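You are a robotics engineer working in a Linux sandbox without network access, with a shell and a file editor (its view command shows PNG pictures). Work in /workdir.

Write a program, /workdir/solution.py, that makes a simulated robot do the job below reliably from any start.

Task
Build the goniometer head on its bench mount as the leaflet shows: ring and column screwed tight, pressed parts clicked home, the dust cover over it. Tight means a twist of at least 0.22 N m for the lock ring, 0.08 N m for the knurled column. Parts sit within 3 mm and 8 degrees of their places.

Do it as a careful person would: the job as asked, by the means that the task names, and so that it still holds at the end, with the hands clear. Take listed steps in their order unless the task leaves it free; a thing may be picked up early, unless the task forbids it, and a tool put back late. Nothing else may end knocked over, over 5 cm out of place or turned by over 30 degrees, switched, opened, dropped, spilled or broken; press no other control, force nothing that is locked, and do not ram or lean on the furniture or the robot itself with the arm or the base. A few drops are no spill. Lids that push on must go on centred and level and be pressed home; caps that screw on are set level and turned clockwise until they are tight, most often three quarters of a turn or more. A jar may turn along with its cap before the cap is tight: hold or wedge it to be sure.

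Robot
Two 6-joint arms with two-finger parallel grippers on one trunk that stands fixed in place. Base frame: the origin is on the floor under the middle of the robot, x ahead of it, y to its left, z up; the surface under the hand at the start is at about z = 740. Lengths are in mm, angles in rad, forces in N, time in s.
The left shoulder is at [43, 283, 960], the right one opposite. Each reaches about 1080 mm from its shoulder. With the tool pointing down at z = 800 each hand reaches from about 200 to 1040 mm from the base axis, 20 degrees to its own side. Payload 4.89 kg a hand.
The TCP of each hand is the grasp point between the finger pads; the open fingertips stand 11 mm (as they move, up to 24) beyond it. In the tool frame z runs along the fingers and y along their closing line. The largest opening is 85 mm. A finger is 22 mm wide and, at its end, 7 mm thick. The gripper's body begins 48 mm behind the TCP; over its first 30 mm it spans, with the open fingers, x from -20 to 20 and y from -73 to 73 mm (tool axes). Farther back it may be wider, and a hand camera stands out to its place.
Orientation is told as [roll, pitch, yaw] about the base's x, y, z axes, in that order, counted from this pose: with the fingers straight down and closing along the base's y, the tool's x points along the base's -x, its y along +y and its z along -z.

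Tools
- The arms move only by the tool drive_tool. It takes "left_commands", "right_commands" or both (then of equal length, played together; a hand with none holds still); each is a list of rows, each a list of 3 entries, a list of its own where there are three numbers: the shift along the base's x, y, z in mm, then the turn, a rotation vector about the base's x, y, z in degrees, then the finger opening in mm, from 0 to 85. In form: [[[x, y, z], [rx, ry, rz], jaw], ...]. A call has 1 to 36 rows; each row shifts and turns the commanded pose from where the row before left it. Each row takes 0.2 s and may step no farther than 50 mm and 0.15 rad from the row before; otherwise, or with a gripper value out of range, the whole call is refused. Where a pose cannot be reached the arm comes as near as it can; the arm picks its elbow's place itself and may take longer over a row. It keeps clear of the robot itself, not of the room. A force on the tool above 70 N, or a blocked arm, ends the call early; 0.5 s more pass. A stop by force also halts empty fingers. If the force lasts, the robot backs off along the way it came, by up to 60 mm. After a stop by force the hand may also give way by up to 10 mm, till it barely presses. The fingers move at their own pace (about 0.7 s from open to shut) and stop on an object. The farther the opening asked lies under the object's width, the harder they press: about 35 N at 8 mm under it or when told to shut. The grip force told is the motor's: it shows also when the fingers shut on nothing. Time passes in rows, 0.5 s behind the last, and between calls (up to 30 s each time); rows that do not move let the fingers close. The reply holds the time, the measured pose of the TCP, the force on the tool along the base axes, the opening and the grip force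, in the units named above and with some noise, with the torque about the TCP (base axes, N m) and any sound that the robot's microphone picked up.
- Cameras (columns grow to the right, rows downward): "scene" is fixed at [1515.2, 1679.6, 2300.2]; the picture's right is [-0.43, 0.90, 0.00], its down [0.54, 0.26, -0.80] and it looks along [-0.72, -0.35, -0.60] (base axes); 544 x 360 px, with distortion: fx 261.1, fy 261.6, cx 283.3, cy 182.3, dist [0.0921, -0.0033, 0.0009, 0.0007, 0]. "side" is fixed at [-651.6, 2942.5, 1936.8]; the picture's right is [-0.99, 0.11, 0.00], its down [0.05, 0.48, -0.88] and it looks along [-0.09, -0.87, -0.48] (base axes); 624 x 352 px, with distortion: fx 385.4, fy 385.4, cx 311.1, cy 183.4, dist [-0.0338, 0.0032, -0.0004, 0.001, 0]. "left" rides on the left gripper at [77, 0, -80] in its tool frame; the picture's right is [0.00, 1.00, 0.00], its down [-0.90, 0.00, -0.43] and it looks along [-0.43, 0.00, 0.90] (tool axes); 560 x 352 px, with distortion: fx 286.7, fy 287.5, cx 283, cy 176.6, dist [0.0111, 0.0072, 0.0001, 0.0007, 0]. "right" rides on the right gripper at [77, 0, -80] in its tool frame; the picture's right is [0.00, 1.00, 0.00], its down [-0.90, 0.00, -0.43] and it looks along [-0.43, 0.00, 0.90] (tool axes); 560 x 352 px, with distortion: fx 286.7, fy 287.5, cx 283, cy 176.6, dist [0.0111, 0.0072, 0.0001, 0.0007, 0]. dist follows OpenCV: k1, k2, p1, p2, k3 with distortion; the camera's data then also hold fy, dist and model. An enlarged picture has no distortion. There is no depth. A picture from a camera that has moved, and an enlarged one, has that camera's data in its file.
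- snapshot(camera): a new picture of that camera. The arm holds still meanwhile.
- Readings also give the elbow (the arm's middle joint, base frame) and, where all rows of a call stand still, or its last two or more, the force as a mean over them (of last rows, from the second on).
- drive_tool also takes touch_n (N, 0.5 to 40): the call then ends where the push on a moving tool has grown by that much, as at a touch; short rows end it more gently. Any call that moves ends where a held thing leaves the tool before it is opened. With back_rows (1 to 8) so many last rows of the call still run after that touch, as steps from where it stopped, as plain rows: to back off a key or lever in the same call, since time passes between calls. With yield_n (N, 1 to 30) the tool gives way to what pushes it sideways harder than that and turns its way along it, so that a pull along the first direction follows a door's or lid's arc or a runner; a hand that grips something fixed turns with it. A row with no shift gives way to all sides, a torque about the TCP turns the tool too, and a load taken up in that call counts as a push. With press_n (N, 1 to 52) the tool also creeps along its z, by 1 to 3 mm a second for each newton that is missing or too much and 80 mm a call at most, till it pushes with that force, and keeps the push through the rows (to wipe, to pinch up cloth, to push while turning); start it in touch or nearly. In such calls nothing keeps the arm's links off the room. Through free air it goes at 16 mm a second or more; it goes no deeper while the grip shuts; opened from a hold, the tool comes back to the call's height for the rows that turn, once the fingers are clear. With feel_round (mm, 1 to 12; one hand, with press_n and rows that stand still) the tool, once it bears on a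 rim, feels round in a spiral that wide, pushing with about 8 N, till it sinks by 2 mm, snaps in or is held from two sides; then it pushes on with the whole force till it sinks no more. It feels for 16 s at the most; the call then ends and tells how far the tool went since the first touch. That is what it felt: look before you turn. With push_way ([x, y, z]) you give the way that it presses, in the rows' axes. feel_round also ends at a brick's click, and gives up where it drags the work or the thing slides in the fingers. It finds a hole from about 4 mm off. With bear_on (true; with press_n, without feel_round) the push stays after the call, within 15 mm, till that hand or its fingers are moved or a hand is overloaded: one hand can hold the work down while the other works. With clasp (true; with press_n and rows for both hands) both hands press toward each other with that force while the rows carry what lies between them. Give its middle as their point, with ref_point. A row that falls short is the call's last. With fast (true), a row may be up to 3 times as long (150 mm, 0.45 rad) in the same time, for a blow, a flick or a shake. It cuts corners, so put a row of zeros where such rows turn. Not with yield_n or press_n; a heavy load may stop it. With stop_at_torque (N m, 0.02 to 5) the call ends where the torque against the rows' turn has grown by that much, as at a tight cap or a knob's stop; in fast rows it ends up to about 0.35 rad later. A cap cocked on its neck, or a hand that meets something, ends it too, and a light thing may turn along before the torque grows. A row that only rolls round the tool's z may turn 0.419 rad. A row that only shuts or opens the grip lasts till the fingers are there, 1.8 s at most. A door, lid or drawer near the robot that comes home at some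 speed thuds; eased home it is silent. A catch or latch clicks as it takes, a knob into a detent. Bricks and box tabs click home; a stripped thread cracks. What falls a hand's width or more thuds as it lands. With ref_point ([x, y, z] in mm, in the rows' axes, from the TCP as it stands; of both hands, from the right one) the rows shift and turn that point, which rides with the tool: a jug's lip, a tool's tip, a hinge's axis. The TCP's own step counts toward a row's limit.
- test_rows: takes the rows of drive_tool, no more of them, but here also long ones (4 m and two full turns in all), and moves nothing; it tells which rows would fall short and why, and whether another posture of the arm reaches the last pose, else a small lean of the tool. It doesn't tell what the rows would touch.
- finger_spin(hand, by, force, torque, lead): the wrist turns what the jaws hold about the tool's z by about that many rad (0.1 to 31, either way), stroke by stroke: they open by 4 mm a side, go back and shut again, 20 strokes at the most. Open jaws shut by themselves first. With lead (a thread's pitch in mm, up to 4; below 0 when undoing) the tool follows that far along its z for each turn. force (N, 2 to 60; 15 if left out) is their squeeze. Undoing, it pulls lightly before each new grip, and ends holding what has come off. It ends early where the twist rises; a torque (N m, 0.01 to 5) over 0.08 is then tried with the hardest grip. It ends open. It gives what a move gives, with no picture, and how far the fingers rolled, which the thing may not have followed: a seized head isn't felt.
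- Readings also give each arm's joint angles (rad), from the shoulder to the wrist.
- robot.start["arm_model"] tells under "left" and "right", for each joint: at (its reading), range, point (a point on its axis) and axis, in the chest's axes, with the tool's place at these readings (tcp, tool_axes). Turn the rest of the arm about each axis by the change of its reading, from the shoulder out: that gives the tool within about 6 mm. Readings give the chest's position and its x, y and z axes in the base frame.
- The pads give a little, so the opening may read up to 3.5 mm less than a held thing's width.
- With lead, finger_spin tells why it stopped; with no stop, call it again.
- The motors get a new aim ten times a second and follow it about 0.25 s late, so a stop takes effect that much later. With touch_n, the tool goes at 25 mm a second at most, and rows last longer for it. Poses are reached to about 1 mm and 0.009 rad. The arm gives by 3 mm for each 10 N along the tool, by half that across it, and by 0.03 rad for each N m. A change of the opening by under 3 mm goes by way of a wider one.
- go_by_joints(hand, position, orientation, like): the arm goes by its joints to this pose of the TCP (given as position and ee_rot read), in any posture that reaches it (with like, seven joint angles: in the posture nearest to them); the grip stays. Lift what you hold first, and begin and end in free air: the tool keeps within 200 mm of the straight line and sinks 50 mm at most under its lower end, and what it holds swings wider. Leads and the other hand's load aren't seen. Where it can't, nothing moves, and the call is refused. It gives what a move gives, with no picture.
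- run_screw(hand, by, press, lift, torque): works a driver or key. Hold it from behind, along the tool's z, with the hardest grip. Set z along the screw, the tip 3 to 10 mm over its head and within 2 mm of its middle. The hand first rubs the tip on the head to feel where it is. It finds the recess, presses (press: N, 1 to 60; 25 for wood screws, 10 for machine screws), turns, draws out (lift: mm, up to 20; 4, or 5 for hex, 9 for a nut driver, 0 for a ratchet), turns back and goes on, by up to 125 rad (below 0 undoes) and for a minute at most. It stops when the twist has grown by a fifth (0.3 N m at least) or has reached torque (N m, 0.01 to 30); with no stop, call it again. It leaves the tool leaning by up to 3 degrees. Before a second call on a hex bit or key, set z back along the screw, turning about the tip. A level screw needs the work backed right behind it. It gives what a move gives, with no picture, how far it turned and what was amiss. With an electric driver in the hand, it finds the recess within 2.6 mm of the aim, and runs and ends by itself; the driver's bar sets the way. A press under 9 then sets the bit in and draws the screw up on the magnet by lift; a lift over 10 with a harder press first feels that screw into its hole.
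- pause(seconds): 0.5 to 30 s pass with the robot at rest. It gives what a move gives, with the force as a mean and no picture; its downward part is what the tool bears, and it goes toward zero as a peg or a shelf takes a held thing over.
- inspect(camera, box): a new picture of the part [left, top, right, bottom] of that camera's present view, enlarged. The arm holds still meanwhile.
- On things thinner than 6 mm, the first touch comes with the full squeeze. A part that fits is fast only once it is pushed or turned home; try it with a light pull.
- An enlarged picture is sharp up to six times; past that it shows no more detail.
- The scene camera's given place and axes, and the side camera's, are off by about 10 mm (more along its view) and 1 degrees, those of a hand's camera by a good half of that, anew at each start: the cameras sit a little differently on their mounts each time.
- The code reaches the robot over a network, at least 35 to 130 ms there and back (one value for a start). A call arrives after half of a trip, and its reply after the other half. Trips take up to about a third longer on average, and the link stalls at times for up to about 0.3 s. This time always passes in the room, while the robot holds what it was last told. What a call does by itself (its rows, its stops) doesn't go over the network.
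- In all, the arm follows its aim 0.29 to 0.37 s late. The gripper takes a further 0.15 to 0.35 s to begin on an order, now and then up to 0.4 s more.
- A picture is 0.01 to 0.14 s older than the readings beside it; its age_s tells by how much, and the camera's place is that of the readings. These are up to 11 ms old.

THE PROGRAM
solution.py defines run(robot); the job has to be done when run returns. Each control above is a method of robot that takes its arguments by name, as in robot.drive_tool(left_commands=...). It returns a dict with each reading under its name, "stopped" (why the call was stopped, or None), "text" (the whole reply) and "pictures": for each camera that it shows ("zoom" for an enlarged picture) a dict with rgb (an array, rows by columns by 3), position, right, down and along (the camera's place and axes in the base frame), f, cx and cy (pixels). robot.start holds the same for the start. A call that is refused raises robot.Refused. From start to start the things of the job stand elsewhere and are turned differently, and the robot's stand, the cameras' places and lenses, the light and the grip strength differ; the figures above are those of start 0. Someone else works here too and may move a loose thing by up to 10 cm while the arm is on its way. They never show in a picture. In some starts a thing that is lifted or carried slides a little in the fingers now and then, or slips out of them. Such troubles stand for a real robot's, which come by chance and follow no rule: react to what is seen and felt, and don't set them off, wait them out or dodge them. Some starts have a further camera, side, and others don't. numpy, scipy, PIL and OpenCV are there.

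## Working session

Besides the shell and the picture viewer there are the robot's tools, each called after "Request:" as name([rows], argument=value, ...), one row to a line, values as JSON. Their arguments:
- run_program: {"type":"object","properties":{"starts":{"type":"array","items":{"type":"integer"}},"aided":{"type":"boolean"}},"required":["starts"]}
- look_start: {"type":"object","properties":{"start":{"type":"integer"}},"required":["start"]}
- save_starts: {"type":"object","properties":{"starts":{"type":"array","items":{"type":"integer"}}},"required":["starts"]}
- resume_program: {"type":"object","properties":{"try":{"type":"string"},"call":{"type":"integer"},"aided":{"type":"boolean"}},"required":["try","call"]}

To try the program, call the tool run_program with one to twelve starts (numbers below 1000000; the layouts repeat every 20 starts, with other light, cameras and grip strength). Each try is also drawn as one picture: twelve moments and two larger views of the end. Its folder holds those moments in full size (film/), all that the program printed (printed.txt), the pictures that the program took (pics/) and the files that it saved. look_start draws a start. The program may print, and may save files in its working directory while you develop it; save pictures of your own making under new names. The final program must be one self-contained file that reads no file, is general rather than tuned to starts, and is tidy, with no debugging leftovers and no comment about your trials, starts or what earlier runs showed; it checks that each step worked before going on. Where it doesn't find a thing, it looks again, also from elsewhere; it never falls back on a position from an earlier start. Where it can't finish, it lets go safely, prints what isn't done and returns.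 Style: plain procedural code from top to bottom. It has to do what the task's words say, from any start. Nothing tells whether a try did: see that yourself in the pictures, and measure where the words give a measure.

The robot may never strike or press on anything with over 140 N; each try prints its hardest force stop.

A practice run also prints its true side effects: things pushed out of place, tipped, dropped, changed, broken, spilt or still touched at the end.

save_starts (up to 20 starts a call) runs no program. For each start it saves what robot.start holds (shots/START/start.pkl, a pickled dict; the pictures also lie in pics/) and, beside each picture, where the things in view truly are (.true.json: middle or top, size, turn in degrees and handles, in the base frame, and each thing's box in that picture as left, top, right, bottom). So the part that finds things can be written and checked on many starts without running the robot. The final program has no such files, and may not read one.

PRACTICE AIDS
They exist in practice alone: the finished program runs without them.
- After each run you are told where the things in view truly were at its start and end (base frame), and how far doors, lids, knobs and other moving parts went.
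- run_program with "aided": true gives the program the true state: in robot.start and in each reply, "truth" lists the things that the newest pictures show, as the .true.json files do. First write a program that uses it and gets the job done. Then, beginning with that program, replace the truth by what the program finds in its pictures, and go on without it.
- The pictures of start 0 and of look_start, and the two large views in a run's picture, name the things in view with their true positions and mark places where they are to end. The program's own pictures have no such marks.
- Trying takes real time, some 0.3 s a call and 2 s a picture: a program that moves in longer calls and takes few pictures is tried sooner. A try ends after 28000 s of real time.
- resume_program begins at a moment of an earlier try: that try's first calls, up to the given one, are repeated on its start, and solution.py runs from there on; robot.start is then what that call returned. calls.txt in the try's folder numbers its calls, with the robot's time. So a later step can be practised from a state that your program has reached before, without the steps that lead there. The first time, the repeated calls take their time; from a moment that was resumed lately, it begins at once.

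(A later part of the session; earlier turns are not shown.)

```bash
cd /workdir; cat src/a_geometry.py src/b_vision.py src/c_finding.py
```

```text
"""Builds the goniometer head on its bench mount and puts the dust cover over it.

Things are found by fitting edge models to the hand cameras' pictures. Poses are 4 x 4
matrices in the base frame, lengths are in mm, and a part's origin is the middle of its foot.
"""
import itertools
import math

import cv2
import numpy as np
from numpy.linalg import inv, norm
from scipy.spatial import ConvexHull
from scipy.spatial.transform import Rotation


# ---------------------------------------------------------------- poses

def frame(x=0.0, y=0.0, z=0.0, yaw=0.0):
    c, s = math.cos(math.radians(yaw)), math.sin(math.radians(yaw))
    return np.array([[c, -s, 0, x], [s, c, 0, y], [0, 0, 1, z], [0, 0, 0, 1.0]])


def turned(rotation, about=(0, 0, 0)):
    """The pose change that turns by a rotation vector (rad) about a point."""
    T = np.eye(4)
    T[:3, :3] = cv2.Rodrigues(np.array(rotation, float))[0]
    T[:3, 3] = about - T[:3, :3] @ about
    return T


def pitched(degrees):
    return turned([0, math.radians(degrees), 0])


def put(T, points):
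    return np.asarray(points, float) @ T[:3, :3].T + T[:3, 3]


def rotation_of(T):
    return Rotation.from_matrix(T[:3, :3]).as_rotvec()


def yaw_of(T):
    return math.degrees(math.atan2(T[1, 0] - T[0, 1], T[0, 0] + T[1, 1]))


def tilt_of(T):
    return math.degrees(math.acos(np.clip(T[2, 2], -1, 1)))


def wrapped(degrees):
    return (degrees + 180) % 360 - 180


def onto(a, b):
    """The shortest rotation vector that takes direction a to direction b."""
    axis = np.cross(a, b)
    return axis / max(norm(axis), 1e-9) * math.atan2(norm(axis), np.dot(a, b))


# ---------------------------------------------------------------- shapes

def lathe(*profile, x=0.0, y=0.0):
    return "lathe", np.array(profile, float), np.array([x, y, 0.0])


def circle(radius, z, x=0.0, y=0.0):
    return lathe((radius, z), x=x, y=y)


def solid(corners):
    return "solid", np.array(corners, float), np.zeros(3)


def box(x0, x1, y0, y1, z0, z1):
    return solid(list(itertools.product((x0, x1), (y0, y1), (z0, z1))))


def quarter_turned(pieces):
    R = frame(yaw=-90)
    return [(kind, put(R, data) if kind == "solid" else data, put(R, at)) for kind, data, at in pieces]


def build(*pieces, step=1.0):
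    """Edge points, convex hulls and cones of a shape.

    An edge row holds point, direction and the normals of the two faces beside it. Only a
    chamfer's edges keep those normals: they count only where they form the outline.
    """
    edges, cones, corners = [], [], []
    for kind, data, at in pieces:
        if kind == "solid":
            hull = ConvexHull(data)
            corners.append(data)
            for i, k in itertools.product(range(len(hull.simplices)), range(3)):
                j = hull.neighbors[i, k]
                if j > i and hull.equations[i, :3] @ hull.equations[j, :3] < 0.995:
                    edges.append(straight_edge(*data[np.delete(hull.simplices[i], k)], step))
            continue
        sides = np.diff(np.vstack([(0, data[0, 1]), data, (0, data[-1, 1])]), axis=0)
        for i, (r, z) in enumerate(data):
            out = ring_of(max(16, int(2 * np.pi * r / step)))
            chamfer = len(data) > 1 and any(s.all() and norm(s) < 2.2 for s in sides[i:i + 2])
            faces = [chamfer * (out * dz - [0, 0, dr]) for dr, dz in sides[i:i + 2]]
            edges.append(np.hstack([at + out * r + [0, 0, z], np.cross([0, 0, 1], out), *faces]))
        for (r0, z0), (r1, z1) in zip(data, data[1:]):
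            if z1 > z0:
                cones.append((at, r0, z0, r1, z1))
                corners.append(np.vstack([at + ring_of(24) * r + [0, 0, z] for r, z in ((r0, z0), (r1, z1))]))
    hulls = [np.unique(ConvexHull(c).equations.round(5), axis=0) for c in corners]
    weights = [ConvexHull(c).volume for c in corners]
    middle = np.average([c.mean(0) for c in corners], axis=0, weights=weights)
    edges = np.vstack(edges)
    return dict(edges=edges, points=edges[:, :3], hulls=hulls, cones=cones, corners=corners, step=step,
                bounds=[(c.min(0), c.max(0)) for c in corners], middle=middle,
                radius=norm(edges[:, :3] - middle, axis=1).max())


def ring_of(count):
    a = np.arange(count) * 2 * np.pi / count
    return np.c_[np.cos(a), np.sin(a), 0 * a]


def straight_edge(a, b, step):
    count = max(2, int(norm(b - a) / step))
    rows = np.zeros((count, 12))
    rows[:, :3] = a + np.outer((np.arange(count) + 0.5) / count, b - a)
    rows[:, 3:6] = (b - a) / norm(b - a)
    return rows


def dovetail(z):
    """What a slide runs on: end wall, dovetail and the hole for the stop pin."""
    section = ((15.3, 4.7, 0), (15.3, 7, 5), (-10, 4.7, 0), (-10, 7, 5), (-15, 3, 0), (-15, 4.5, 3))
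    ridge = solid([(x, side * y, z + h) for side in (-1, 1) for x, y, h in section])
    return [box(15.3, 20.6, -15, 15, z, z + 7), ridge, circle(2.1, z, x=-21.6)]


def runners(left, right):
    return [solid([(x, side * y, z) for x in (-15, 15) for y, z in ((4.9, 0), (7.6, 5.2), (end, 0), (end, 5.2))])
            for side, end in ((1, left), (-1, right))]


LABEL_PLATE = box(-51.3, -41.7, -15.15, 15.15, 12.2, 12.3)
SHAPES = dict(
    mount=build(lathe((55, 0), (55, 11.2), (54.2, 12), (35.2, 12), (35.2, 18.4), (34, 20), (17.9, 20), (17.9, 31.6),
                      (4, 32), (4, 37), (3, 38)),
                lathe((1.4, 32), (1.4, 34.5), (0.9, 35), x=12), LABEL_PLATE),
    base=build(lathe((18, 0), (18, 6), (13, 6), (13, 23), (12, 24), (4, 24), (4, 29), (3, 30)),
               lathe((1.4, 24), (1.4, 26.5), (0.9, 27), x=9.3), circle(4.2, 0), circle(1.8, 0, x=12)),
    ring=build(lathe((25, 0), (25, 16.6), (24.6, 17)), circle(13.6, 17), circle(25, 12), circle(18.5, 0)),
    rail=build(*quarter_turned([box(-29.1, 20.6, -15, 15, 0, 7)] + dovetail(7)), circle(1.8, 7, x=9.3),
               circle(4.2, 0), circle(1.8, 0, x=9.3), circle(2.1, 0, y=21.6)),
    lower=build(box(-29.1, 20.6, -15, 15, 5.2, 12), *dovetail(12), *quarter_turned(runners(20.6, 29.1))),
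    upper=build(box(-15, 15, -15, 15, 5.2, 12), *runners(15, 15), lathe((2.9, 12), (2.9, 19.3), (2.2, 20))),
    pin=build(lathe((1.85, 0), (1.85, 6), (5.3, 6), (6, 6.7), (6, 29.2), (5.2, 30)), step=0.7),
    column=build(lathe((6.5, 0), (6.5, 13), (10.8, 13), (10.8, 23.2), (10, 24), (3, 24), (3, 29.2), (2.2, 30)),
                 circle(3.5, 0), circle(6.5, 9), step=0.7),
    cup=build(lathe((8.5, 0), (9, 0.5), (9, 13.5), (8.5, 14)), circle(6.5, 14), circle(3.6, 0), circle(9, 6), circle(9, 10),
              step=0.7),
    sample=build(lathe((5.3, 0), (6, 0.7), (6, 11), (5, 12), (0.5, 12), (0.5, 21)), step=0.7),
    cover=build(lathe((39, 0), (39, 141), (10, 141), (10, 159), (9, 160)), step=2),
    leaflet=build(solid([(x + d, y, z) for x, z in ((0, 0), (96, 265)) for d in (0, 1) for y in (-210, 210)]), step=4),
    board=build(box(-110, 150, -310, 310, -8, 0), box(-30, 70, 298, 310, 0, 16), box(-30, 70, -310, -298, 0, 16),
                box(-74, -56, -180, -100, 0, 8), box(-72.5, -57.5, 125.5, 160.5, 0, 8),
                lathe((2.5, 0), (2.5, 6), x=15, y=-120), lathe((2.5, 0), (2.5, 6), x=15, y=-190),
                lathe((8.7, 0), (8.7, 12), x=-50, y=-250), circle(8.7, 16, x=-50, y=-250), step=2),
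)
KEY = build(lathe((1.4, 24), (1.4, 26.5), (0.9, 27), x=9.3), step=0.3)
LABEL = build(LABEL_PLATE)
ROUND = ("mount", "base", "ring", "pin", "column", "cup", "sample", "cover")
COLOUR = dict(mount="black", base="grey", ring="gold", rail="grey", lower="blue", upper="red", pin="dark",
              column="gold", cup="dark", sample="orange", cover="dark")
TABLE_Z, BOARD_Z = 740.0, 748.0
WALL = 630   # the bench ends at a wall, this far to the right of the board's middle
PAD = 130

CAMERA = frame(77, 0, -80) @ pitched(-25.47) @ frame(yaw=90)


def fingertip(opening):
    """How far the fingertips stand beyond the TCP."""
    return np.interp(opening, (0, 12, 20, 30, 40, 50, 60, 85), (23.9, 24.3, 24.1, 23.5, 22.3, 20.7, 18.8, 10.8))


def corners_of(boxes):
    return np.array([list(itertools.product(*b.reshape(3, 2))) for b in boxes])


def hand_boxes(opening, shut):
    """The room that the hand takes between two openings, as rows of x0, x1, y0, y1, z0, z1 in the tool frame."""
    y, z = opening / 2, fingertip(shut)
    return np.array([
        (-11, 11, shut / 2, y + 7.5, z - 40, z), (-11, 11, -y - 7.5, -shut / 2, z - 40, z),
        (-11, 11, y, y + 14, z - 40, z - 6), (-11, 11, -y - 14, -y, z - 40, z - 6),
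        (-14, 14, -y - 32, y + 32, -90, z - 40), (-20, 20, -y / 2 - 51, y / 2 + 51, -90, z - 54),
        (-20, 20, -y / 4 - 64, y / 4 + 64, -100, z - 68), (-55, 98, -20, 20, -130, -82), (-40, 40, -40, 40, -280, -100)])


# ---------------------------------------------------------------- pictures

def view_of(picture, tool, offset, opening):
    """A picture with its camera's pose, and the fingers that may hide things in it."""
    boxes = corners_of(hand_boxes(opening, opening)[:5])
    boxes[4][:, 2] = boxes[4][:, 2].clip(-45, None)
    return dict(rgb=picture["rgb"], f=picture["f"], centre=np.array([picture["cx"], picture["cy"]]) - 0.5,
                T=tool @ CAMERA @ offset, fingers=[(b, tool) for b in boxes],
                blockers=[([np.unique(ConvexHull(b).equations, axis=0) for b in boxes], tool)])


def project(view, points):
    q = put(inv(view["T"]), points)
    return view["centre"] + view["f"] * q[..., :2] / np.maximum(q[..., 2:], 1)


def on_plane(view, pixels, z):
    """Where the rays of these pixels meet the level plane at height z."""
    flat = (np.asarray(pixels, float) - view["centre"]) / view["f"]
    rays = np.concatenate([flat, np.ones_like(flat[..., :1])], -1) @ view["T"][:3, :3].T
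    eye = view["T"][:3, 3]
    return eye + rays * (z - eye[2]) / rays[..., 2:]


def inside(view, pixels, margin=3):
    height, width = view["rgb"].shape[:2]
    return (pixels > margin).all(-1) & (pixels < (width - 1 - margin, height - 1 - margin)).all(-1)


def gradients(view):
    """Colour gradients as a share of the brightness round about."""
    if "gradients" not in view:
        smooth = cv2.GaussianBlur(view["rgb"].astype(np.float32), (0, 0), 0.8)
        level = 8 * (cv2.GaussianBlur(smooth, (0, 0), 6) + 20)
        view["gradients"] = cv2.Sobel(smooth, -1, 1, 0) / level, cv2.Sobel(smooth, -1, 0, 1) / level
    return view["gradients"]


def hidden(hulls, points, eye):
    covered = np.zeros(len(points), bool)
    for planes in hulls:
        start = points @ planes[:, :3].T + planes[:, 3] + 0.03
        slope = (eye - points) @ planes[:, :3].T
        t = -start / np.where(np.abs(slope) < 1e-9, 1e-9, slope)
        covered |= np.where(slope < 0, t, 0).max(1).clip(0) < np.where(slope >= 0, t, 1).min(1)
    return covered


def visible_edges(shape, T, view, most=900):
    """Edge points that the view shows, each with the normal of the plane through edge and eye."""
    eye = put(inv(T), view["T"][:3, 3])
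    edges = shape["edges"]
    sight = eye - edges[:, :3]
    rows = [edges[(edges[:, 6:9] * sight).sum(1) * (edges[:, 9:] * sight).sum(1) <= 0]]
    for at, r0, z0, r1, z1 in shape["cones"]:
        e = eye - at
        c = (r0 + (r1 - r0) / (z1 - z0) * (e[2] - z0)) / max(norm(e[:2]), 1e-6)
        if abs(c) < 0.9 and z1 - z0 > 1.7:
            for a in math.atan2(e[1], e[0]) + np.array([-1, 1]) * math.acos(c):
                out = np.array([math.cos(a), math.sin(a), 0])
                rows.append(straight_edge(at + out * r0 + [0, 0, z0], at + out * r1 + [0, 0, z1], shape["step"]))
    rows = np.vstack(rows)
    rows = rows[::1 + len(rows) // most]
    rows = rows[~hidden(shape["hulls"], rows[:, :3], eye)]
    normals = np.cross(rows[:, 3:6], rows[:, :3] - eye)
    size = norm(normals, axis=1)
    points = put(T, rows[:, :3])
    keep = size > 0.25 * norm(rows[:, :3] - eye, axis=1)
    for hulls, B in view["blockers"]:
        keep &= ~hidden(hulls, put(inv(B), points), put(inv(B), view["T"][:3, 3]))
    return points[keep], normals[keep] / size[keep, None] @ T[:3, :3].T


def measure(shape, T, view, reach):
    """Per edge point: place, normal, offset (mm) of the picture's nearest edge, and its strength."""
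    points, normals = visible_edges(shape, T, view)
    pixels = project(view, points)
    keep = inside(view, pixels)
    if keep.sum() < 5:
        return np.zeros((0, 3)), np.zeros((0, 3)), np.zeros(0), np.zeros(0)
    points, normals, pixels = points[keep], normals[keep], pixels[keep]
    across = (normals @ view["T"][:3, :3])[:, :2]
    mm = put(inv(view["T"]), points)[:, 2] / view["f"] * norm(across, axis=1)
    across /= norm(across, axis=1)[:, None]
    along = across[:, ::-1] * [-1, 1]
    span = max(1.5, reach / np.median(mm))
    steps = np.arange(-math.ceil(span) - 1, math.ceil(span) + 2)
    gx, gy = 0, 0
    for aside in (-2, 0, 2):
        at = (pixels[:, None] + steps[:, None] * across[:, None] + aside * along[:, None]).astype(np.float32)
        gx, gy = (g + cv2.remap(image, at, None, cv2.INTER_LINEAR) / 3 for g, image in zip((gx, gy), gradients(view)))
    first, second = (norm(gx * d[:, None, :1] + gy * d[:, None, 1:], axis=2) for d in (across, along))
    s = np.maximum(first - second, 0)
    peaks = (s[:, 1:-1] >= s[:, :-2]) & (s[:, 1:-1] > s[:, 2:])
    worth = np.sqrt(s[:, 1:-1]) * peaks * np.exp(-0.5 * (steps[1:-1] / (0.8 * span)) ** 2)
    best = worth.argmax(1) + 1
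    low, top, high = (s[np.arange(len(s)), best + k] for k in (-1, 0, 1))
    offsets = steps[best] + np.clip(0.5 * (low - high) / np.minimum(low - 2 * top + high, -1e-9), -0.5, 0.5)
    return points, normals, offsets * mm, np.minimum(top / 0.03, 1) * (worth.max(1) > 0)


def robust_step(J, errors, strengths, scale, slack, gone):
    """Least squares that shrugs off outliers and keeps each unknown within its slack."""
    stiffness = (0.3 / np.asarray(slack, float)) ** 2
    x = np.zeros(J.shape[1])
    for width in (0.6, 0.4, 0.3, 0.3, 0.3):
        w = strengths / (1 + ((errors - J @ x) / (scale * width)) ** 2)
        x = np.linalg.solve(J.T @ (J * w[:, None]) + np.diag(stiffness), J.T @ (w * errors) - stiffness * gone)
    return x, strengths * np.exp(-0.5 * ((errors - J @ x) / (0.5 * scale)) ** 2)


def fit(shape, T, views, slack, reaches=(2.5, 1.5, 1.0, 0.6, 0.4, 0.4)):
    """Pulls a pose onto the pictures' edges. Returns it with the share of edges that match."""
    start = T
    for reach in reaches:
        points, normals, errors, strengths = map(np.concatenate, zip(*[measure(shape, T, v, reach) for v in views]))
        if len(points) < 12:
            return T, 0.0
        middle = put(T, shape["middle"])
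        gone = np.r_[middle - put(start, shape["middle"]), rotation_of(T @ inv(start))]
        J = np.c_[normals, np.cross(points - middle, normals)]
        x, match = robust_step(J, errors, strengths, reach, slack, gone)
        T = frame(*x[:3]) @ turned(x[3:], middle) @ T
    return T, float(match.mean())


def support(shape, T, views):
    """The edge points that the pictures bear out, less a toll for each one that they don't."""
< truncated lines 328-419 >
...t"][:2, 3], axis=1)
        heights[distance < 55] = BOARD_Z + 12
        heights[distance < 35] = BOARD_Z + 20
    return heights


def settled(shape, T, rounds=3):
    """The pose in which a part comes to rest near this one."""
    for _ in range(rounds):
        points, middle = put(T, shape["points"][::2]), put(T, shape["middle"])
        lifts = np.c_[points[:, :2] - middle[:2], ground(points) - points[:, 2]]
        faces = ConvexHull(np.vstack([lifts, [0, 0, -999]])).equations
        faces = faces[faces[:, 2] > 0.05]
        a, b, c, d = faces[np.argmax(faces[:, 3] / faces[:, 2])]
        T = frame(z=-d / c) @ turned(onto([0, 0, 1], [a, b, c]), middle) @ T
    return T


def resting_ways(kind):
    """The orientations in which a part can lie on a flat surface, upright first."""
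    shape = SHAPES[kind]
    if "ways" not in shape:
        starts = [pitched(a) for a in (0, 90, 166)]
        if kind not in ROUND:
            starts += [pitched(90) @ frame(yaw=a) for a in (90, 180, 270)]
        shape["ways"] = []
        for T in starts:
            T = settled(shape, T, 6)
            T[:3, 3] -= put(T, shape["middle"]) * [1, 1, 0] + [0, 0, TABLE_Z]
            shape["ways"].append(T)
    return shape["ways"]


def near_step(shape, T):
    return np.ptp(ground(put(T, shape["middle"]) + ring_of(16) * (shape["radius"] + 3))) > 0


def tipped(shape, T, shifts):
    """The different poses in which a part could rest here if the steps lay a little aside."""
    poses = [settled(shape, T)]
    for shift in np.vstack([ring_of(4) * length for length in shifts]) if near_step(shape, T) else ():
        pose = frame(*-shift) @ settled(shape, frame(*shift) @ T)
        if all(norm(rotation_of(pose @ inv(other))) > 0.015 * max(shifts) for other in poses):
            poses.append(pose)
    return poses


def guesses(kind, view, pixel, upright):
    """Poses in which a part of this kind would show at that pixel."""
    shape, poses = SHAPES[kind], []
    if kind == "mount":
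        return [frame(*on_plane(view, pixel, BOARD_Z + 12)[:2], BOARD_Z)]
    if kind == "cover" and upright:
        knob = on_plane(view, pixel, BOARD_Z + 155)
        return [turned(0.16 * a, knob) @ frame(*knob[:2], BOARD_Z - 3) for a in [np.zeros(3), *ring_of(8)]]
    if kind == "cover":
        knob = on_plane(view, pixel, BOARD_Z + 39)
        return [settled(shape, frame(*knob, yaw) @ pitched(90) @ frame(z=-150), 1) for yaw in range(0, 360, 4)]
    for way in resting_ways(kind)[:1] if upright else resting_ways(kind)[1:]:
        spot = on_plane(view, pixel, BOARD_Z + put(way, shape["middle"])[2])
        symmetric = kind in ROUND and abs(way[2, 2]) > 0.99
        for yaw in range(0, 1 if symmetric else 180 if kind == "upper" and upright else 360, 12):
            T = frame(*spot[:2], ground(spot[None])[0], yaw) @ way
            if near_step(shape, T):
                poses += tipped(shape, T, (2, 4, 6, 9) if symmetric else (7,))
                if symmetric:
                    poses += [frame(z=3) @ turned(0.5 * a, put(T, shape["middle"])) @ T for a in ring_of(4)]
            poses.append(T)
    return poses


def colours(view):
    if "colours" not in view:
        smooth = cv2.GaussianBlur(view["rgb"].astype(np.float32) / 255, (0, 0), 1.2)
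        hue, strength, light = cv2.split(cv2.cvtColor(smooth, cv2.COLOR_RGB2HSV))
        window = np.ones((int(42 * view["f"] / max(view["T"][2, 3] - BOARD_Z, 120)) | 1,) * 2, np.uint8)
        shade = light / (cv2.morphologyEx(cv2.blur(light, (7, 7)), cv2.MORPH_CLOSE, window) + 1e-3)
        view["colours"] = dict(
            gold=(hue > 30) & (hue < 52) & (strength > 0.42), orange=(hue > 15) & (hue < 32) & (strength > 0.65),
            red=((hue < 15) | (hue > 345)) & (strength > 0.45), blue=(hue > 205) & (hue < 240) & (strength > 0.42),
            dark=(shade < 0.58) & (strength < 0.4), black=(light < 0.55 * np.median(light)) & (strength < 0.4),
            grey=(shade > 0.4) & (strength < 0.36), bright=(strength > 0.42) & (light > 0.15))
    return view["colours"]


def silhouette(view, pieces):
    """The pixels covered by (corners, pose) pieces."""
    mask = np.zeros(view["rgb"].shape[:2], np.uint8)
    for corners, T in pieces:
        if put(inv(view["T"]) @ T, corners)[:, 2].min() > 30:
            cv2.fillConvexPoly(mask, cv2.convexHull(project(view, put(T, corners)).astype(np.int32)), 1)
    return mask


def painted(kind, T, view):
    """The pixels where a part would show its colour; of the clear cover, that is the knob."""
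    return silhouette(view, [(corners, T) for corners in SHAPES[kind]["corners"][-1 if kind == "cover" else 0:]])


def likeness(kind, T, view):
    """How well a part explains its patch of the picture: its colour inside and not around, and all edges there."""
    shape = SHAPES[kind]
    per_mm = view["f"] / max(put(inv(view["T"]) @ T, shape["middle"])[2], 60)
    body = painted(kind, T, view)
    if body.sum() < 20:
        return 0.0
    x, y, width, height = cv2.boundingRect(body)
    edge = int(6 * per_mm)
    patch = np.s_[max(y - edge, 0):y + height + edge, max(x - edge, 0):x + width + edge]
    gap = cv2.distanceTransform(1 - body[patch], cv2.DIST_L2, 3) / per_mm
    paint = colours(view)[COLOUR[kind]][patch]
    worth = min(1.0, paint[gap == 0].mean() / 0.6)
    if COLOUR[kind] != "grey":
        around = (gap > 2) & (gap < 5) & (view.get("head", 0 * body)[patch] == 0)
        worth *= np.clip(1.2 - 1.3 * paint[around].sum() / max(around.sum(), 1), 0.1, 1)
    drawn = np.ones_like(body)
    pixels = project(view, visible_edges(shape, T, view, 9999)[0])
    worth *= inside(view, project(view, put(T, shape["points"]))).mean() ** 3
    drawn[tuple(np.round(pixels[inside(view, pixels)]).astype(int).T[::-1])] = 0
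    near = cv2.distanceTransform(drawn[patch], cv2.DIST_L2, 3) < 1 + 0.7 * shape["step"] * per_mm
    strong = (norm(np.dstack([g[patch] for g in gradients(view)]), axis=2) - 0.03).clip(0, 0.08) * (gap < 3)
    return worth * (strong * near).sum() / max(strong.sum(), 1e-6)


def spots(kind, view):
    """Places, not explained by known things, round which this kind of part may lie: (worth, pixel, point)."""
    height = BOARD_Z + (155 if kind == "cover" else 12)
    per_mm = view["f"] / max(view["T"][2, 3] - height, 100)
    disc = cv2.getStructuringElement(cv2.MORPH_ELLIPSE, (2 * int(3 * per_mm) + 1,) * 2)
    colour, known = COLOUR[kind], list(view["fingers"])
    if kind not in ("mount", "cover"):
        for name, T in {**scenery, **built, **loose}.items():
            if colour in ("grey", "dark") or name == "leaflet":
                known += [(c, T) for c in SHAPES[kind_of(name)]["corners"][int(name in ("board", "cover")):]]
    taken = silhouette(view, known)
    if colour == "grey":
        rim = silhouette(view, [(SHAPES["board"]["corners"][0], scenery["board"])])
        taken |= colours(view)["bright"] | cv2.morphologyEx(rim, cv2.MORPH_GRADIENT, disc[::2, ::2])
        edges = (norm(np.dstack(gradients(view)), axis=2) - 0.025).clip(0, 0.05) * (1 - cv2.dilate(taken, disc))
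        worth = cv2.GaussianBlur(edges * 50, (0, 0), 12 * per_mm)
    else:
        mask = cv2.morphologyEx((1 - taken) & colours(view)[colour], cv2.MORPH_OPEN, disc)
        sigma = per_mm * dict(mount=30, ring=17, cover=8).get(kind, 0.45 * SHAPES[kind]["radius"])
        worth = cv2.GaussianBlur(mask.astype(np.float32), (0, 0), sigma)
    window = np.ones((int(20 * per_mm) | 1,) * 2, np.uint8)
    peaks = ((worth >= cv2.dilate(worth, window)) & (worth > 0.15)).astype(np.uint8)
    pixels = cv2.connectedComponentsWithStats(cv2.dilate(peaks, disc))[3][1:]
    return [(worth[int(v), int(u)], np.array([u, v]), on_plane(view, (u, v), height)) for u, v in pixels]


def may_lie_at(point, kind):
    if kind == "mount":
        return True
    if norm(point[:2]) > 1060:
        return False
    x, y, _ = put(inv(scenery["leaflet"]), point) if "leaflet" in scenery else (-99, 0, 0)
    return norm(point[:2] - built["mount"][:2, 3]) > 30 and (x < (40 if kind == "cover" else 8) or abs(y) > 215)


def refined(kind, T, views):
    """Fits a guess of a loose part. Returns how well it matches, and the pose."""
    shape = SHAPES[kind]
    if kind == "mount":
        around = project(views[0], put(T, ring_of(360) * -46.5 + [0, 0, 12])).astype(np.float32)
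        light = cv2.remap(views[0]["rgb"], around[None], None, cv2.INTER_LINEAR)[0].sum(1)
        label = np.argmax(np.convolve(np.tile(light, 3), np.ones(37), "same")[360:720])
        T, match = fit(shape, T @ frame(yaw=label), views, (20, 20, 8, 0.002, 0.002, 1))
    elif kind == "cover":
        T, match = fit(shape, T, views, (20, 20, 1, 0.1, 0.1, 0.1), (8, 5, 3, 2, 1.2, 1.2))
    else:
        T, match = fit(shape, T, views, (20, 20, 0.1, 0.02, 0.02, 1), (3, 2, 1.2))
        T, match = max((fit(shape, pose, views, RESTING, (1.5, 1.0, 0.6, 0.6)) for pose in tipped(shape, T, (1, 2.5))),
                       key=lambda f: f[1] - 0.03 * put(f[0], shape["middle"])[2])
    return match * np.mean([likeness(kind, T, view) for view in views]), T


def notched(T, view):
    """Above zero where the upper slide's groove shows in its ends, below zero where it shows in its sides."""
    T, total = fit(SHAPES["upper"], T, [view], (3, 3, 0.005, 5e-4, 5e-4, 0.01))[0], 0.0
    patch = np.array(list(itertools.product([15], (-2, 0, 2), (1.2, 2.2, 3.2))))
    for quarter in range(4):
        face = T @ frame(yaw=90 * quarter)
        sight = put(inv(face), view["T"][:3, 3]) - [15, 0, 0]
        pixels = project(view, put(face, [patch + [0, y, 0] for y in (0, -11, 11)])).astype(np.float32)
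        if sight[0] > 0.15 * norm(sight) and inside(view, pixels).all():
            shades = cv2.remap(view["rgb"], pixels, None, cv2.INTER_LINEAR).mean(1) + 10
            hues = shades / shades.sum(1, keepdims=True)
            contrast = norm(hues[1:] - hues[0], axis=1).min() + 0.2 * abs(np.log(shades[1:].sum(1) / shades[0].sum())).min()
            total += (-1) ** quarter * sight[0] / norm(sight) * (min(contrast, 0.14) - 0.06)
    return total


def likeliest(kind, T, views, slack):
    """Fits a pose and settles which way round the part lies, among the ways that look almost the same."""
    shape, poses = SHAPES[kind], [T]
    if kind in ("ring", "pin", "cup"):
        lying = abs(T[2, 2]) < 0.5
        across = np.cross([0, 0, 1], T[:3, 2]) if lying else T[:3, 0]
        middle = [0, 0, 18 if kind == "pin" and lying else shape["points"][:, 2].max() / 2]
        poses.append(turned(np.pi * across / norm(across), put(T, middle)) @ T)
    tries = [fit(shape, pose, views, slack, (1.5, 1.0, 0.6, 0.4, 0.4)) for pose in poses]
    T, match = max(tries, key=lambda f: support(shape, f[0], views) + 4 * (f is tries[0]))
    if kind == "upper" and sum(notched(T, view) for view in views) < -0.007:
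        T = T @ frame(yaw=90)
    return T, match


def propped(shape, T, views):
    """The pose or, where that explains two views far better, one in which the part leans on something."""
    starts = [T] + [frame(z=2) @ turned(0.25 * a, put(T, shape["middle"])) @ T for a in ring_of(4)]
    free = max((fit(shape, start, views, (20, 20, 2, 0.3, 0.3, 1))[0] for start in starts), key=lambda F: support(shape, F, views))
    better = support(shape, T, views) < 0.7 * support(shape, free, views)
    return free if better and norm(onto(T[:3, 2], free[:3, 2])) > 0.07 else T


def keyed(T, views):
    """The base's pose, turned to where the views show its key."""
    for turns in (range(0, 360, 3), np.arange(-4, 4.1, 0.5)):
        T = max((T @ frame(yaw=yaw) for yaw in turns), key=lambda pose: support(KEY, pose, views))
    return T


def sightings(kind, views, upright, near=None):
    """What looks like this kind of part, as (match, kind, pose). Near a given place, all views count at once."""
    together, reach = near is not None, 150 if kind == "cover" and not upright else 45
    places = [(worth, pixel, view) for view in views[:1 if together else None] for worth, pixel, point in spots(kind, view)
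              if may_lie_at(point, kind) and (near is None or norm(point[:2] - near[:2]) < reach)]
    most = 60 if kind == "cover" and upright else 6 if COLOUR[kind] == "grey" else 12
    shape, found = SHAPES[kind], []
    roughs = [(locate(shape, guesses(kind, view, pixel, upright), view, min(0.8 * shape["radius"], 24)), view)
              for _, pixel, view in sorted(places, key=lambda place: -place[0])[:most]]
    for rough, view in sorted(roughs, key=lambda r: -r[0][0][0])[:4 if kind in ("cover", "mount") else None]:
        for worth, T in rough[:4]:
            if worth > max(0.1, 0.75 * rough[0][0]):
                match, T = refined(kind, T, views if together else [view])
                found.append((match * (1 if upright else 0.85), kind, T))
    return found


def all_sightings(kind, views, near=None):
    """Sightings of a part standing and, if none is convincing, lying. The cover can only have fallen over in its turn."""
    found = sightings(kind, views, True, near)
    doubtful = SHAPES[kind]["radius"] < 20 or max([match for match, _, _ in found], default=0) < 0.3
    return found + sightings(kind, views, False, near) if doubtful and (kind != "cover" or "sample" in built) else found


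def stitched(tiles):
    """One view from four enlarged pictures taken from the same place, evened out in brightness."""
    images = []
    for i, tile in enumerate(tiles):
        height, width = tile["rgb"].shape[:2]
        shift = tiles[0]["centre"] - tile["centre"] - (i % 2 * width, i // 2 * height)
        images.append(cv2.warpAffine(tile["rgb"].astype(np.float32) + 1, np.c_[np.eye(2), shift], (width, height),
                                     borderMode=cv2.BORDER_REPLICATE))
    rows = [np.hstack([a, b * np.median(a[:, -3] / b[:, 2], axis=0)]) for a, b in (images[:2], images[2:])]
    whole = np.vstack([rows[0], rows[1] * np.median(rows[0][-3] / rows[1][2], axis=0)])
    return dict(tiles[0], rgb=whole.clip(0, 255).astype(np.uint8))


def find_scenery(views):
    mount = built["mount"]
    scenery["board"] = fit(SHAPES["board"], mount, views, (20, 20, 0.01, 1e-4, 1e-4, 0.1), (6, 4, 2.5, 1.5, 1))[0]
    shape, most = SHAPES["leaflet"], 40
    for view in views:
        poses = [mount @ frame(x, y, TABLE_Z - BOARD_Z, yaw) for x in (180, 210, 240) for y in range(-150, 151, 30)
                 for yaw in (-2, 0, 2)]
        poses = [T for T in poses if inside(view, project(view, put(T, shape["points"]))).sum() > 40]
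        for _, T in locate(shape, poses, view, 17, 1.2)[:12] if poses else ():
            T, match = fit(shape, T, views, (20, 20, 0.01, 1e-4, 1e-4, 0.1), (4, 2.5, 1.5, 1.2))
            matched = match ** 2 * sum(len(measure(shape, T, v, 1)[0]) for v in views)
            if matched > most and put(inv(mount), T[:3, 3])[0] > 162:
                scenery["leaflet"], most = T, matched
    return most
```

```bash
cd /workdir; cat src/d_motion.py src/e_looking.py
```

```text
# ---------------------------------------------------------------- the arms

SIDE = dict(left=1, right=-1)
DOWN = np.diag([-1.0, 1, -1, 1])   # the tool pointing down
UP = np.array([0, 0, 1.0])
GIVE = np.array([0.15, 0.15, 0.42])   # mm that the arm gives for each newton
now = {}       # the robot and its newest readings
aim = {}       # each hand's commanded pose
jaw = {}       # and opening
seating = {}   # how each camera sits on its gripper
held = {}      # the part in the fingers: name, hand, width, and its pose in the tool frame


class Setback(Exception):
    """A step has failed, and the part at hand has to be looked for anew."""


def ask(control, **arguments):
    now.update(getattr(now["robot"], control)(**arguments))
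    heard = now["text"].partition("heard:")[2]
    now["snaps"] += heard.count("snap") + heard.count("click") - heard.count("pop")
    if held and now[held["hand"] + "_opening"] < held["width"] - 5:
        hand = held["hand"]
        aim[hand] = pose_of(hand)
        held.clear()
        raise Setback("it has left the fingers")


def pose_of(hand):
    T = frame(*now[hand + "_position"])
    T[:3, :3] = Rotation.from_euler("xyz", now[hand + "_ee_rot"]).as_matrix()
    return T @ DOWN


def force_on(hand):
    return np.array(now[hand + "_contact_force"])


def arm_at(hand, angles):
    """The tool's pose and each joint's point and axis at these joint angles."""
    model, T, joints = now["arm_model"][hand], frame(*now["chest position"]), []
    for point, axis, angle in zip(np.array(model["point"]), np.array(model["axis"]), angles - model["at"]):
        joints.append((put(T, point), T[:3, :3] @ axis))
        T = T @ turned(axis * angle, point)
    tool = frame(*model["tcp"])
    tool[:3, :3] = np.transpose(model["tool_axes"])
    return T @ tool, *np.transpose(joints, (1, 0, 2))


def angles_for(hand, T):
    """The joint angles that give a tool pose with the elbow up, or None where that is out of reach."""
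    model = now["arm_model"][hand]
    angles = np.array(model["at"], float)
    angles[6] -= SIDE[hand] * math.radians(yaw_of(inv(arm_at(hand, angles)[0]) @ T))
    for _ in range(25):
        tool, points, axes = arm_at(hand, angles)
        error = np.r_[(T[:3, 3] - tool[:3, 3]) / 300, rotation_of(T @ inv(tool))]
        if norm(error) < 0.003:
            angles[6] = math.radians(wrapped(math.degrees(angles[6])))
            low, high = np.transpose(model["range"]) + np.outer([1, -1], [0.1, 0.1, -1, 0.25, 0.1, 0.1, 0.06])
            return angles if (angles > low).all() and (angles < high).all() and math.sin(angles[5]) > 0.35 else None
        J = np.c_[np.cross(axes, tool[:3, 3] - points) / 300, axes].T
        step = J.T @ np.linalg.solve(J @ J.T + 1e-3 * np.eye(6), error)
        angles += step / max(1, 2 * np.abs(step).max())
    return None


def way(hand, start, goal, step=45, turn=0.14):
    """Poses along the straight way to a goal, with the wrist going round the way that its range allows."""
    swing = onto(start[:3, 2], goal[:3, 2])
    twist = yaw_of(inv(turned(swing) @ start) @ goal)
    ends = [angles_for(hand, T) for T in (start, goal)] if abs(twist) > 20 else [None, None]
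    if ends[1] is not None:
        roll = ends[1][6] - (now[hand + "_joint angles"] if ends[0] is None else ends[0])[6]
        twist += 360 * round((-SIDE[hand] * math.degrees(roll) - twist) / 360)
    shift = goal[:3, 3] - start[:3, 3]
    count = 1 + int(max(norm(shift) / step, math.hypot(norm(swing), math.radians(twist)) / turn))
    poses = [turned(swing * k, start[:3, 3]) @ start @ frame(yaw=twist * k) for k in np.arange(1, count + 1) / count]
    return [frame(*(shift * (i + 1) / count)) @ T for i, T in enumerate(poses)]


def drive(hand, poses, rest=0, **options):
    """Takes the tool through these poses, a row each, and rests. False if it was stopped or fell short."""
    poses = [aim[hand], *poses]
    poses += poses[-1:] * rest
    rows = [[(b[:3, 3] - a[:3, 3]).tolist(), np.degrees(rotation_of(b @ inv(a))).tolist(), float(jaw[hand])]
            for a, b in zip(poses, poses[1:])]
    for first in range(0, len(rows), 36):
        ask("drive_tool", **{hand + "_commands": rows[first:first + 36]}, **options)
        if now["stopped"] or "out of reach" in now["text"]:
            aim[hand] = pose_of(hand)
            return False
    aim[hand], felt = poses[-1], frame(*(-force_on(hand) * GIVE)) @ pose_of(hand)
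    if "press_n" in options or rest > 1 and norm(felt[:3, 3] - aim[hand][:3, 3]) > 2.2:
        aim[hand] = felt
    return True


def move(hand, goal, step=45, rest=0, **options):
    return drive(hand, way(hand, aim[hand], goal, step), rest, **options)


def shift(hand, by, step=10, rest=0, **options):
    return move(hand, frame(*by) @ aim[hand], step, rest, **options)


def set_jaw(hand, opening):
    if abs(opening - jaw[hand]) > 0.1:
        jaw[hand] = opening
        drive(hand, [], 1)


def home_in(hand, goal, point=(0, 0, 0), within=(0.45, 0.45, 1.2)):
    """Nudges the tool, in free air, until a point that rides with it is where the goal pose puts it."""
    for attempt in range(4):
        error = put(goal, point) - put(pose_of(hand), point)
        if norm(error / within) < 1 + 0.25 * attempt or norm(force_on(hand)) > 4:
            break
        shift(hand, error * 0.7, rest=2)
    aim[hand] = frame(*(put(pose_of(hand), point) - put(goal, point))) @ goal


def relax(hand, across=np.zeros(3)):
    """Gives way, except along the given direction, until the tool hardly bears on anything."""
    for _ in range(3):
        force = force_on(hand) - (force_on(hand) @ across) * across
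        if norm(force) < 2.8:
            break
        shift(hand, force * GIVE, rest=2)


# ---------------------------------------------------------------- keeping clear

def skin(shape):
    """Points all over a shape."""
    if "skin" not in shape:
        step, points = 2.5 * shape["step"], [shape["points"]]
        for planes, (low, high) in zip(shape["hulls"], shape["bounds"]):
            grid = np.mgrid[tuple(slice(a, b + step, step) for a, b in zip(low, high))].reshape(3, -1).T
            outside = grid @ planes[:, :3].T + planes[:, 3]
            near = np.abs(outside.max(1)) < 0.6 * step
            grid = grid[near] - outside[near].max(1)[:, None] * planes[outside[near].argmax(1), :3]
            points.append(grid[(grid @ planes[:, :3].T + planes[:, 3]).max(1) < 0.1])
        shape["skin"] = np.vstack(points)
    return shape["skin"]


def obstacles(*without):
    """Rows of x, y, z and the berth to give that point, for everything that stands on the table."""
    rows = [np.zeros((0, 4))]
    for name, T in {**scenery, **built, **loose}.items():
        if name not in without:
            points = put(T, skin(SHAPES[kind_of(name)]))
            if name == "board":
                edges = put(T, SHAPES[name]["points"])
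                points = np.vstack([points[points[:, 2] > BOARD_Z + 0.5], edges[edges[:, 2] > BOARD_Z - 0.5]])
            berth = dict(cover=6, leaflet=7).get(name, 1.5 if name in built or name == "board" else 2.5)
            rows.append(np.c_[points, np.full(len(points), berth)])
    return np.vstack(rows)


def clearance(T, boxes, cloud):
    """The least gap between boxes that ride with the tool and the obstacles or the ground."""
    corners = put(T, corners_of(boxes).reshape(-1, 3))
    near = ((cloud[:, :3] > corners.min(0) - 30) & (cloud[:, :3] < corners.max(0) + 30)).all(1)
    points = put(inv(T), cloud[near, :3])
    gaps = [(norm(points - points.clip(b[::2], b[1::2]), axis=1) - cloud[near, 3]).min(initial=30) for b in boxes]
    return min(*gaps, (corners[:, 2] - ground(corners)).min())


def arm_fits(hand, T, cloud):
    """Whether the arm reaches a pose with its wrist and forearm clear of everything."""
    angles = angles_for(hand, T)
    if angles is None or T[2, 2] > -0.6 and T[0, 2] > 0.3:   # leaning far back, the hand would meet the forearm
        return False
    chain = arm_at(hand, angles)[1][3:]
    balls = np.vstack([np.linspace(a, b, 8) for a, b in zip(chain, chain[1:])])
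    cloud = cloud[cloud[:, 2] > balls[:, 2].min() - 75][::3]
    if balls[:, 2].min() < BOARD_Z + 75 or (balls[:, 1] * SIDE[hand]).min() < -230:
        return False
    if "board" in scenery and balls[:, 1].min() < scenery["board"][1, 3] - WALL + 92:
        return False
    return (norm(balls[:, None] - cloud[:, :3], axis=2).T > np.interp(range(24), (18, 23), (72, 52))).all()


def outline(hand, opening):
    """The hand and its load as boxes in the tool frame."""
    if held.get("hand") != hand:
        return hand_boxes(opening, opening)
    points = put(held["pose"], SHAPES[kind_of(held["name"])]["points"])
    return np.vstack([hand_boxes(held["width"], held["width"]), np.c_[points.min(0), points.max(0)].ravel()])


def at_least(T, z):
    return frame(z=max(0, z - T[2, 3])) @ T


def cleared(hand, T, gap):
    """The pose, raised as far as is needed to leave this gap round the hand."""
    boxes, cloud = outline(hand, 85), obstacles()
    while clearance(T, boxes, cloud) < gap:
        T = frame(z=10) @ T
    return T


def high_above(T):
    """A pose far above this one, with the tool pointing down."""
    return at_least(turned(onto(T[:3, 2], -UP), T[:3, 3]) @ T, 1040)


def travel(hand, goal, opening=None, rest=3, lowest=950):
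    """Goes up, across and down to a goal. A load is carried no higher than is safe."""
    cloud, start = obstacles(), aim[hand]
    boxes = outline(hand, max(now[hand + "_opening"], opening or 0))
    for level in range(830 if held else lowest, 1120, 30):
        stops = [start, at_least(start, level), at_least(goal, level), goal]
        across = way(hand, *stops[1:3], 25)
        if all(clearance(T, boxes, cloud) > 10 for T in across) and all(arm_fits(hand, T, cloud) for T in across[::-3]):
            break
    else:
        stops = [start, at_least(start, 950), high_above(start), high_above(goal), at_least(goal, 950), goal]
    legs = [way(hand, a, b, 25 if held else 45) if norm(a - b) > 1e-6 else [] for a, b in zip(stops, stops[1:])]
    arrived = True
    if opening is not None and abs(opening - jaw[hand]) > 0.1:
        arrived = drive(hand, legs.pop(0))
        jaw[hand] = opening
    if not (arrived and drive(hand, [T for leg in legs for T in leg[:] + leg[-1:]], rest)):
        raise Setback("the arm was stopped on its way")


def park(hand):
    goal = frame(430, 420 * SIDE[hand], 1060) @ DOWN
    if norm(aim[hand] - goal) > 5:
        travel(hand, goal, 85, rest=0)


def make_way_for(hand):
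    park("right" if hand == "left" else "left")


# ---------------------------------------------------------------- looking

ORDER = ("base", "ring", "rail", "lower", "pin1", "upper", "pin2", "column", "cup", "sample", "cover")
ALIKE = (("cover",), ("sample",), ("lower",), ("upper",), ("ring", "column"), ("pin", "cup"), ("base", "rail"))
VANTAGES = itertools.cycle(((0, 0), (55, -50), (20, 70), (-40, -130), (-40, 130)))   # each survey looks from elsewhere
leads = []         # sightings from the last survey that have not been looked into
false_leads = []   # places where there was nothing to grip


def picture(hand, box):
    ask("inspect", camera=hand, box=[int(round(edge)) for edge in box])
    return view_of(now["pictures"]["zoom"], pose_of(hand), seating[hand], now[hand + "_opening"])


def look_at(hand, points, border):
    """An enlarged picture that holds these points and a border (mm) round them."""
    lens = now["lenses"][hand]
    height, width = lens["rgb"].shape[:2]
    points = put(inv(pose_of(hand) @ CAMERA @ seating[hand]), np.reshape(points, (-1, 3)))
    depths = points[:, 2:].clip(30)
    pixels = np.vstack([(points[:, :2] + side * border) / depths * lens["f"] + (lens["cx"], lens["cy"]) for side in (-1, 1)])
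    half = np.array([1.6, 1]) * np.clip(max(np.ptp(pixels, axis=0) / [1.6, 1]), height / 6, height - 4) / 2
    middle = np.clip((pixels.min(0) + pixels.max(0)) / 2, half, (width, height) - half)
    return picture(hand, np.r_[middle - half, middle + half])


def middle_of(name, T):
    return put(T, SHAPES[kind_of(name)]["middle"])


def photograph_table():
    """Pictures from high above: per place its hand, a wide view and four enlarged tiles."""
    shots, (dx, dy) = [], next(VANTAGES)
    for x in (687, 437):
        for hand in sorted(SIDE, key=lambda hand: SIDE[hand] * aim[hand][1, 3]):
            travel(hand, frame(x + dx, SIDE[hand] * 200 + dy, 1060) @ DOWN, 85)
        for hand in SIDE:
            height, width = now["lenses"][hand]["rgb"].shape[:2]
            tiles = [picture(hand, (u, v, u + 184, v + 115)) for v in (0, 115) for u in (99, 283)]
            shots.append((hand, picture(hand, (0, 0, width, height - 2)), stitched(tiles)))
    return shots


def calibrate_camera(hand):
    """Looks at the mount from several places to learn how the camera sits on the gripper."""
    make_way_for(hand)
    s, views = SIDE[hand], []
    for x, y, z, yaw in ((-90, 130, 260, 0), (10, 0, 260, 0), (0, -130, 260, 0), (0, 0, 105, 60), (0, 0, 85, -30), (0, 0, 85, -120)):
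        goal = frame(*built["mount"][:3, 3]) @ frame(x, s * y, z, s * yaw) @ DOWN
        travel(hand, cleared(hand, goal, 15), 85, lowest=830)
        views.append(look_at(hand, put(built["mount"], ring_of(12) * 55 + [0, 0, 12]), 12))
    offset, mount, match = calibrate(views, built["mount"])
    if match > 0.4:
        seating[hand], built["mount"] = seating[hand] @ offset, mount
    return match > 0.4


def note_place(name, T):
    for other in [other for other, there in loose.items() if norm(middle_of(other, there) - middle_of(name, T)) < 11]:
        del loose[other]
    loose[name] = T


def crowded(name, T):
    """Whether something else on the map takes up this place."""
    room = 0.75 * (min(SHAPES[kind_of(name)]["radius"], 40) + 10)
    return any(norm(middle_of(name, T) - middle_of(*other)) < room for other in loose.items())


def take_stock(shots):
    """Gives each missing part the best sighting that is not something else."""
    for kinds in ALIKE:
        wanted = [name for name in ORDER if kind_of(name) in kinds and name not in {**built, **loose}]
        views = [wide if kinds == ("cover",) else sharp for _, wide, sharp in shots]
        found = [f for kind in dict.fromkeys(map(kind_of, wanted)) for f in all_sightings(kind, views)]
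        for match, kind, T in sorted(found, key=lambda f: -f[0]):
            middle = middle_of(kind, T)
            if match > (0.17 if kind == "cover" else 0.08) and all(norm(middle - place) > 12 for place in false_leads):
                leads.append((kind, T))
                free = [name for name in wanted if kind_of(name) == kind and name not in loose]
                if free and not crowded(kind, T):
                    loose[free[0]] = T


def survey():
    """Maps the table anew. The cover is tall enough to be in the way, so the search goes on until it is on the map."""
    before = dict(loose)
    loose.clear()
    leads[:] = [(kind_of(name), T) for name, T in before.items()]
    for _ in range(3):
        take_stock(photograph_table())
        for name, T in before.items():
            if name not in loose and not crowded(name, T):
                loose[name] = T
        if "cover" in loose:
            break


def get_bearings():
    """Finds the mount, calibrates both cameras on it and maps the table."""
    for _ in range(3):
        shots = photograph_table()
        mounts = sightings("mount", [view for shot in shots for view in shot[1:]], True)
        if not mounts:
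            continue
        mount = max(mounts, key=lambda f: f[0])[2]
        built["mount"] = scenery["board"] = frame(*mount[:2, 3], BOARD_Z, yaw_of(mount))
        covers = sightings("cover", [wide for _, wide, _ in shots], True)
        if covers:
            loose["cover"] = max(covers, key=lambda f: f[0])[2]
        before = dict(seating)
        if all(calibrate_camera(hand) or calibrate_camera(hand) for hand in SIDE):
            for hand, *views in shots:
                for view in views:
                    view["T"] = view["T"] @ inv(before[hand]) @ seating[hand]
            find_scenery([view for shot in shots for view in shot[1:]])
            loose.clear()
            take_stock(shots)
            if "cover" not in loose:
                survey()
            return True
    return False


def view_from_above(hand, point, size, offsets):
    """A picture of a spot from the first of these places that is in reach and has a free sight of it."""
    cloud, choices = obstacles(), []
    for (x, y), z in itertools.product(offsets, (990, 1045)):
        goal = frame(point[0] + x, point[1] + y * SIDE[hand], z) @ DOWN
        if clearance(goal, outline(hand, 85), cloud) > 12 and arm_fits(hand, goal, cloud):
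            eye = (goal @ CAMERA)[:3, 3]
            along = (cloud[:, :3] - point) @ (eye - point) / norm(eye - point)
            aside = norm(np.cross(cloud[:, :3] - point, eye - point), axis=1) / norm(eye - point)
            choices.append((((along > 25) & (aside < size) & (cloud[:, 2] > point[2] + 12)).any(), len(choices), goal))
            if not choices[-1][0]:
                break
    if not choices:
        raise Setback("there is no place to look from")
    travel(hand, min(choices)[2], 85)
    return look_at(hand, point, size + 16)


def two_views(point, size):
    hand = "left" if point[1] > 0 else "right"
    make_way_for(hand)
    return [view_from_above(hand, point, size, offsets) for offsets in (
        ((-60, -90), (-60, 90), (-85, 0), (40, -170), (40, 170)), ((30, 30), (0, 60), (-30, 60), (-70, 80)))][::-1]


def screened(view, name):
    """The view with the fitted parts and the load counted as things that hide the named one."""
    blockers = [(SHAPES[kind_of(other)]["hulls"], T) for other, T in built.items() if other != name]
    if held:
        blockers.append((SHAPES[kind_of(held["name"])]["hulls"], pose_of(held["hand"]) @ held["pose"]))
    gradients(view)
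    head = silhouette(view, [(corners, T) for other, T in built.items() for corners in SHAPES[kind_of(other)]["corners"]])
    return dict(view, blockers=view["blockers"] + blockers, head=head)


def possible(kind, T):
    """Whether a loose part can have this pose: above the ground, outside the head, and not in a fitted part's place."""
    points = put(T, SHAPES[kind]["points"])
    gaps = [points[:, 2] - ground(points)]
    for name, there in built.items():
        gaps += [(put(inv(there), points) @ planes[:, :3].T + planes[:, 3]).max(1) for planes in SHAPES[kind_of(name)]["hulls"]]
        if kind_of(name) == kind and norm(middle_of(name, there) - middle_of(kind, T)) < 9:
            return False
    return (np.min(gaps, axis=0) < -1.5).mean() < 0.04


def any_pose(name, views, points, radius):
    """Looks round some points for a part in any pose, whatever it leans on. Returns the pose, or None."""
    kind, free, found = kind_of(name), (20, 20, 20, 0.3, 0.3, 1), []
    shape, views = SHAPES[kind], [screened(view, name) for view in views]
    if kind in ROUND:
        turns = [frame(yaw=yaw) @ pitched(tilt) for tilt in range(0, 181, 15) for yaw in range(0, 360 if tilt % 180 else 1, 12)]
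    else:
        turns = [turned(lean) @ frame(yaw=yaw) @ way for way in resting_ways(kind) for yaw in range(0, 360, 12)
                 for lean in [np.zeros(3), *ring_of(6) * 0.3]]
    for point, (first, second) in itertools.product(points, (views, views[::-1])):
        poses = [frame(*(point - middle_of(name, T))) @ T for T in turns]
        for _, T in locate(shape, poses, dict(first, blockers=[]), radius, 0.7)[:12]:
            sight = middle_of(name, T) - first["T"][:3, 3]
            T = locate(shape, [frame(*(sight * far / norm(sight))) @ T for far in range(-32, 49, 4)], second, 3)[0][1]
            T, match = fit(shape, T, views, free, (3, 2, 1.2, 0.8, 0.6, 0.6))
            if possible(kind, T):
                found.append((match * np.mean([likeness(kind, T, view) for view in views]), T))
    match, T = max(found, key=lambda f: f[0], default=(0, None))
    if match < 0.2:
        return None
    T = likeliest(kind, T, views, free)[0]
    resting = fit(shape, settled(shape, T), views, RESTING)[0]
    T = resting if support(shape, resting, views) > 0.8 * abs(support(shape, T, views)) else T
    return keyed(T, views) if kind == "base" else T


def identify(kind, T):
    """Looks closely at a sighting from two sides. Returns the kind and pose of what lies there, or None."""
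    point, size = middle_of(kind, T), SHAPES[kind]["radius"]
    views = two_views(point, size)
    wanted = {kind_of(name) for name in ORDER if name not in built}
    match, again = refined(kind, locate(SHAPES[kind], [T], views[0], 10)[0][1], views)
    found = [(0.9 * match, kind, again)]
    for other in next(kinds for kinds in ALIKE if kind in kinds):
        if other in wanted:
            found += all_sightings(other, views, point)
    found = [f for f in found if norm(middle_of(f[1], f[2]) - point) < size + 8]
    if max([match for match, _, _ in found], default=0) < 0.12:
        T = None if kind == "cover" else any_pose(kind, views, [point], size + 8)
        return None if T is None else (kind, T)
    _, kind, T = max(found, key=lambda f: f[0])
    if kind != "cover":
        T = propped(SHAPES[kind], likeliest(kind, T, views, RESTING)[0], views)
    return kind, keyed(T, views) if kind == "base" else T


def find(name):
    """Makes sure where a loose part lies, searching the table anew if it is not where it was."""
    kind = kind_of(name)
    for surveys_left in (3, 2, 1, 0):
        places = [loose.pop(name)] if name in loose else []
        places += [T for other, T in leads if other == kind]
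        for _ in range(3):
            if not places:
                break
            guess, place = places[0], middle_of(kind, places[0])
            there = {other: loose.pop(other) for other in list(loose) if norm(middle_of(other, loose[other]) - place) < 11}
            places = [T for T in places if norm(middle_of(kind, T) - place) > 20]
            leads[:] = [lead for lead in leads if norm(middle_of(*lead) - place) > 20]
            seen = identify(kind, guess)
            if seen and seen[0] == kind:
                leads[:] = [lead for lead in leads if lead[0] != kind or name == "pin1"]
                return note_place(name, seen[1])
            if seen:
                note_place(next(other for other in ORDER[::-1] if kind_of(other) == seen[0]), seen[1])
            else:
                loose.update(there)
        if surveys_left:
            survey()
    raise LookupError(name)
```

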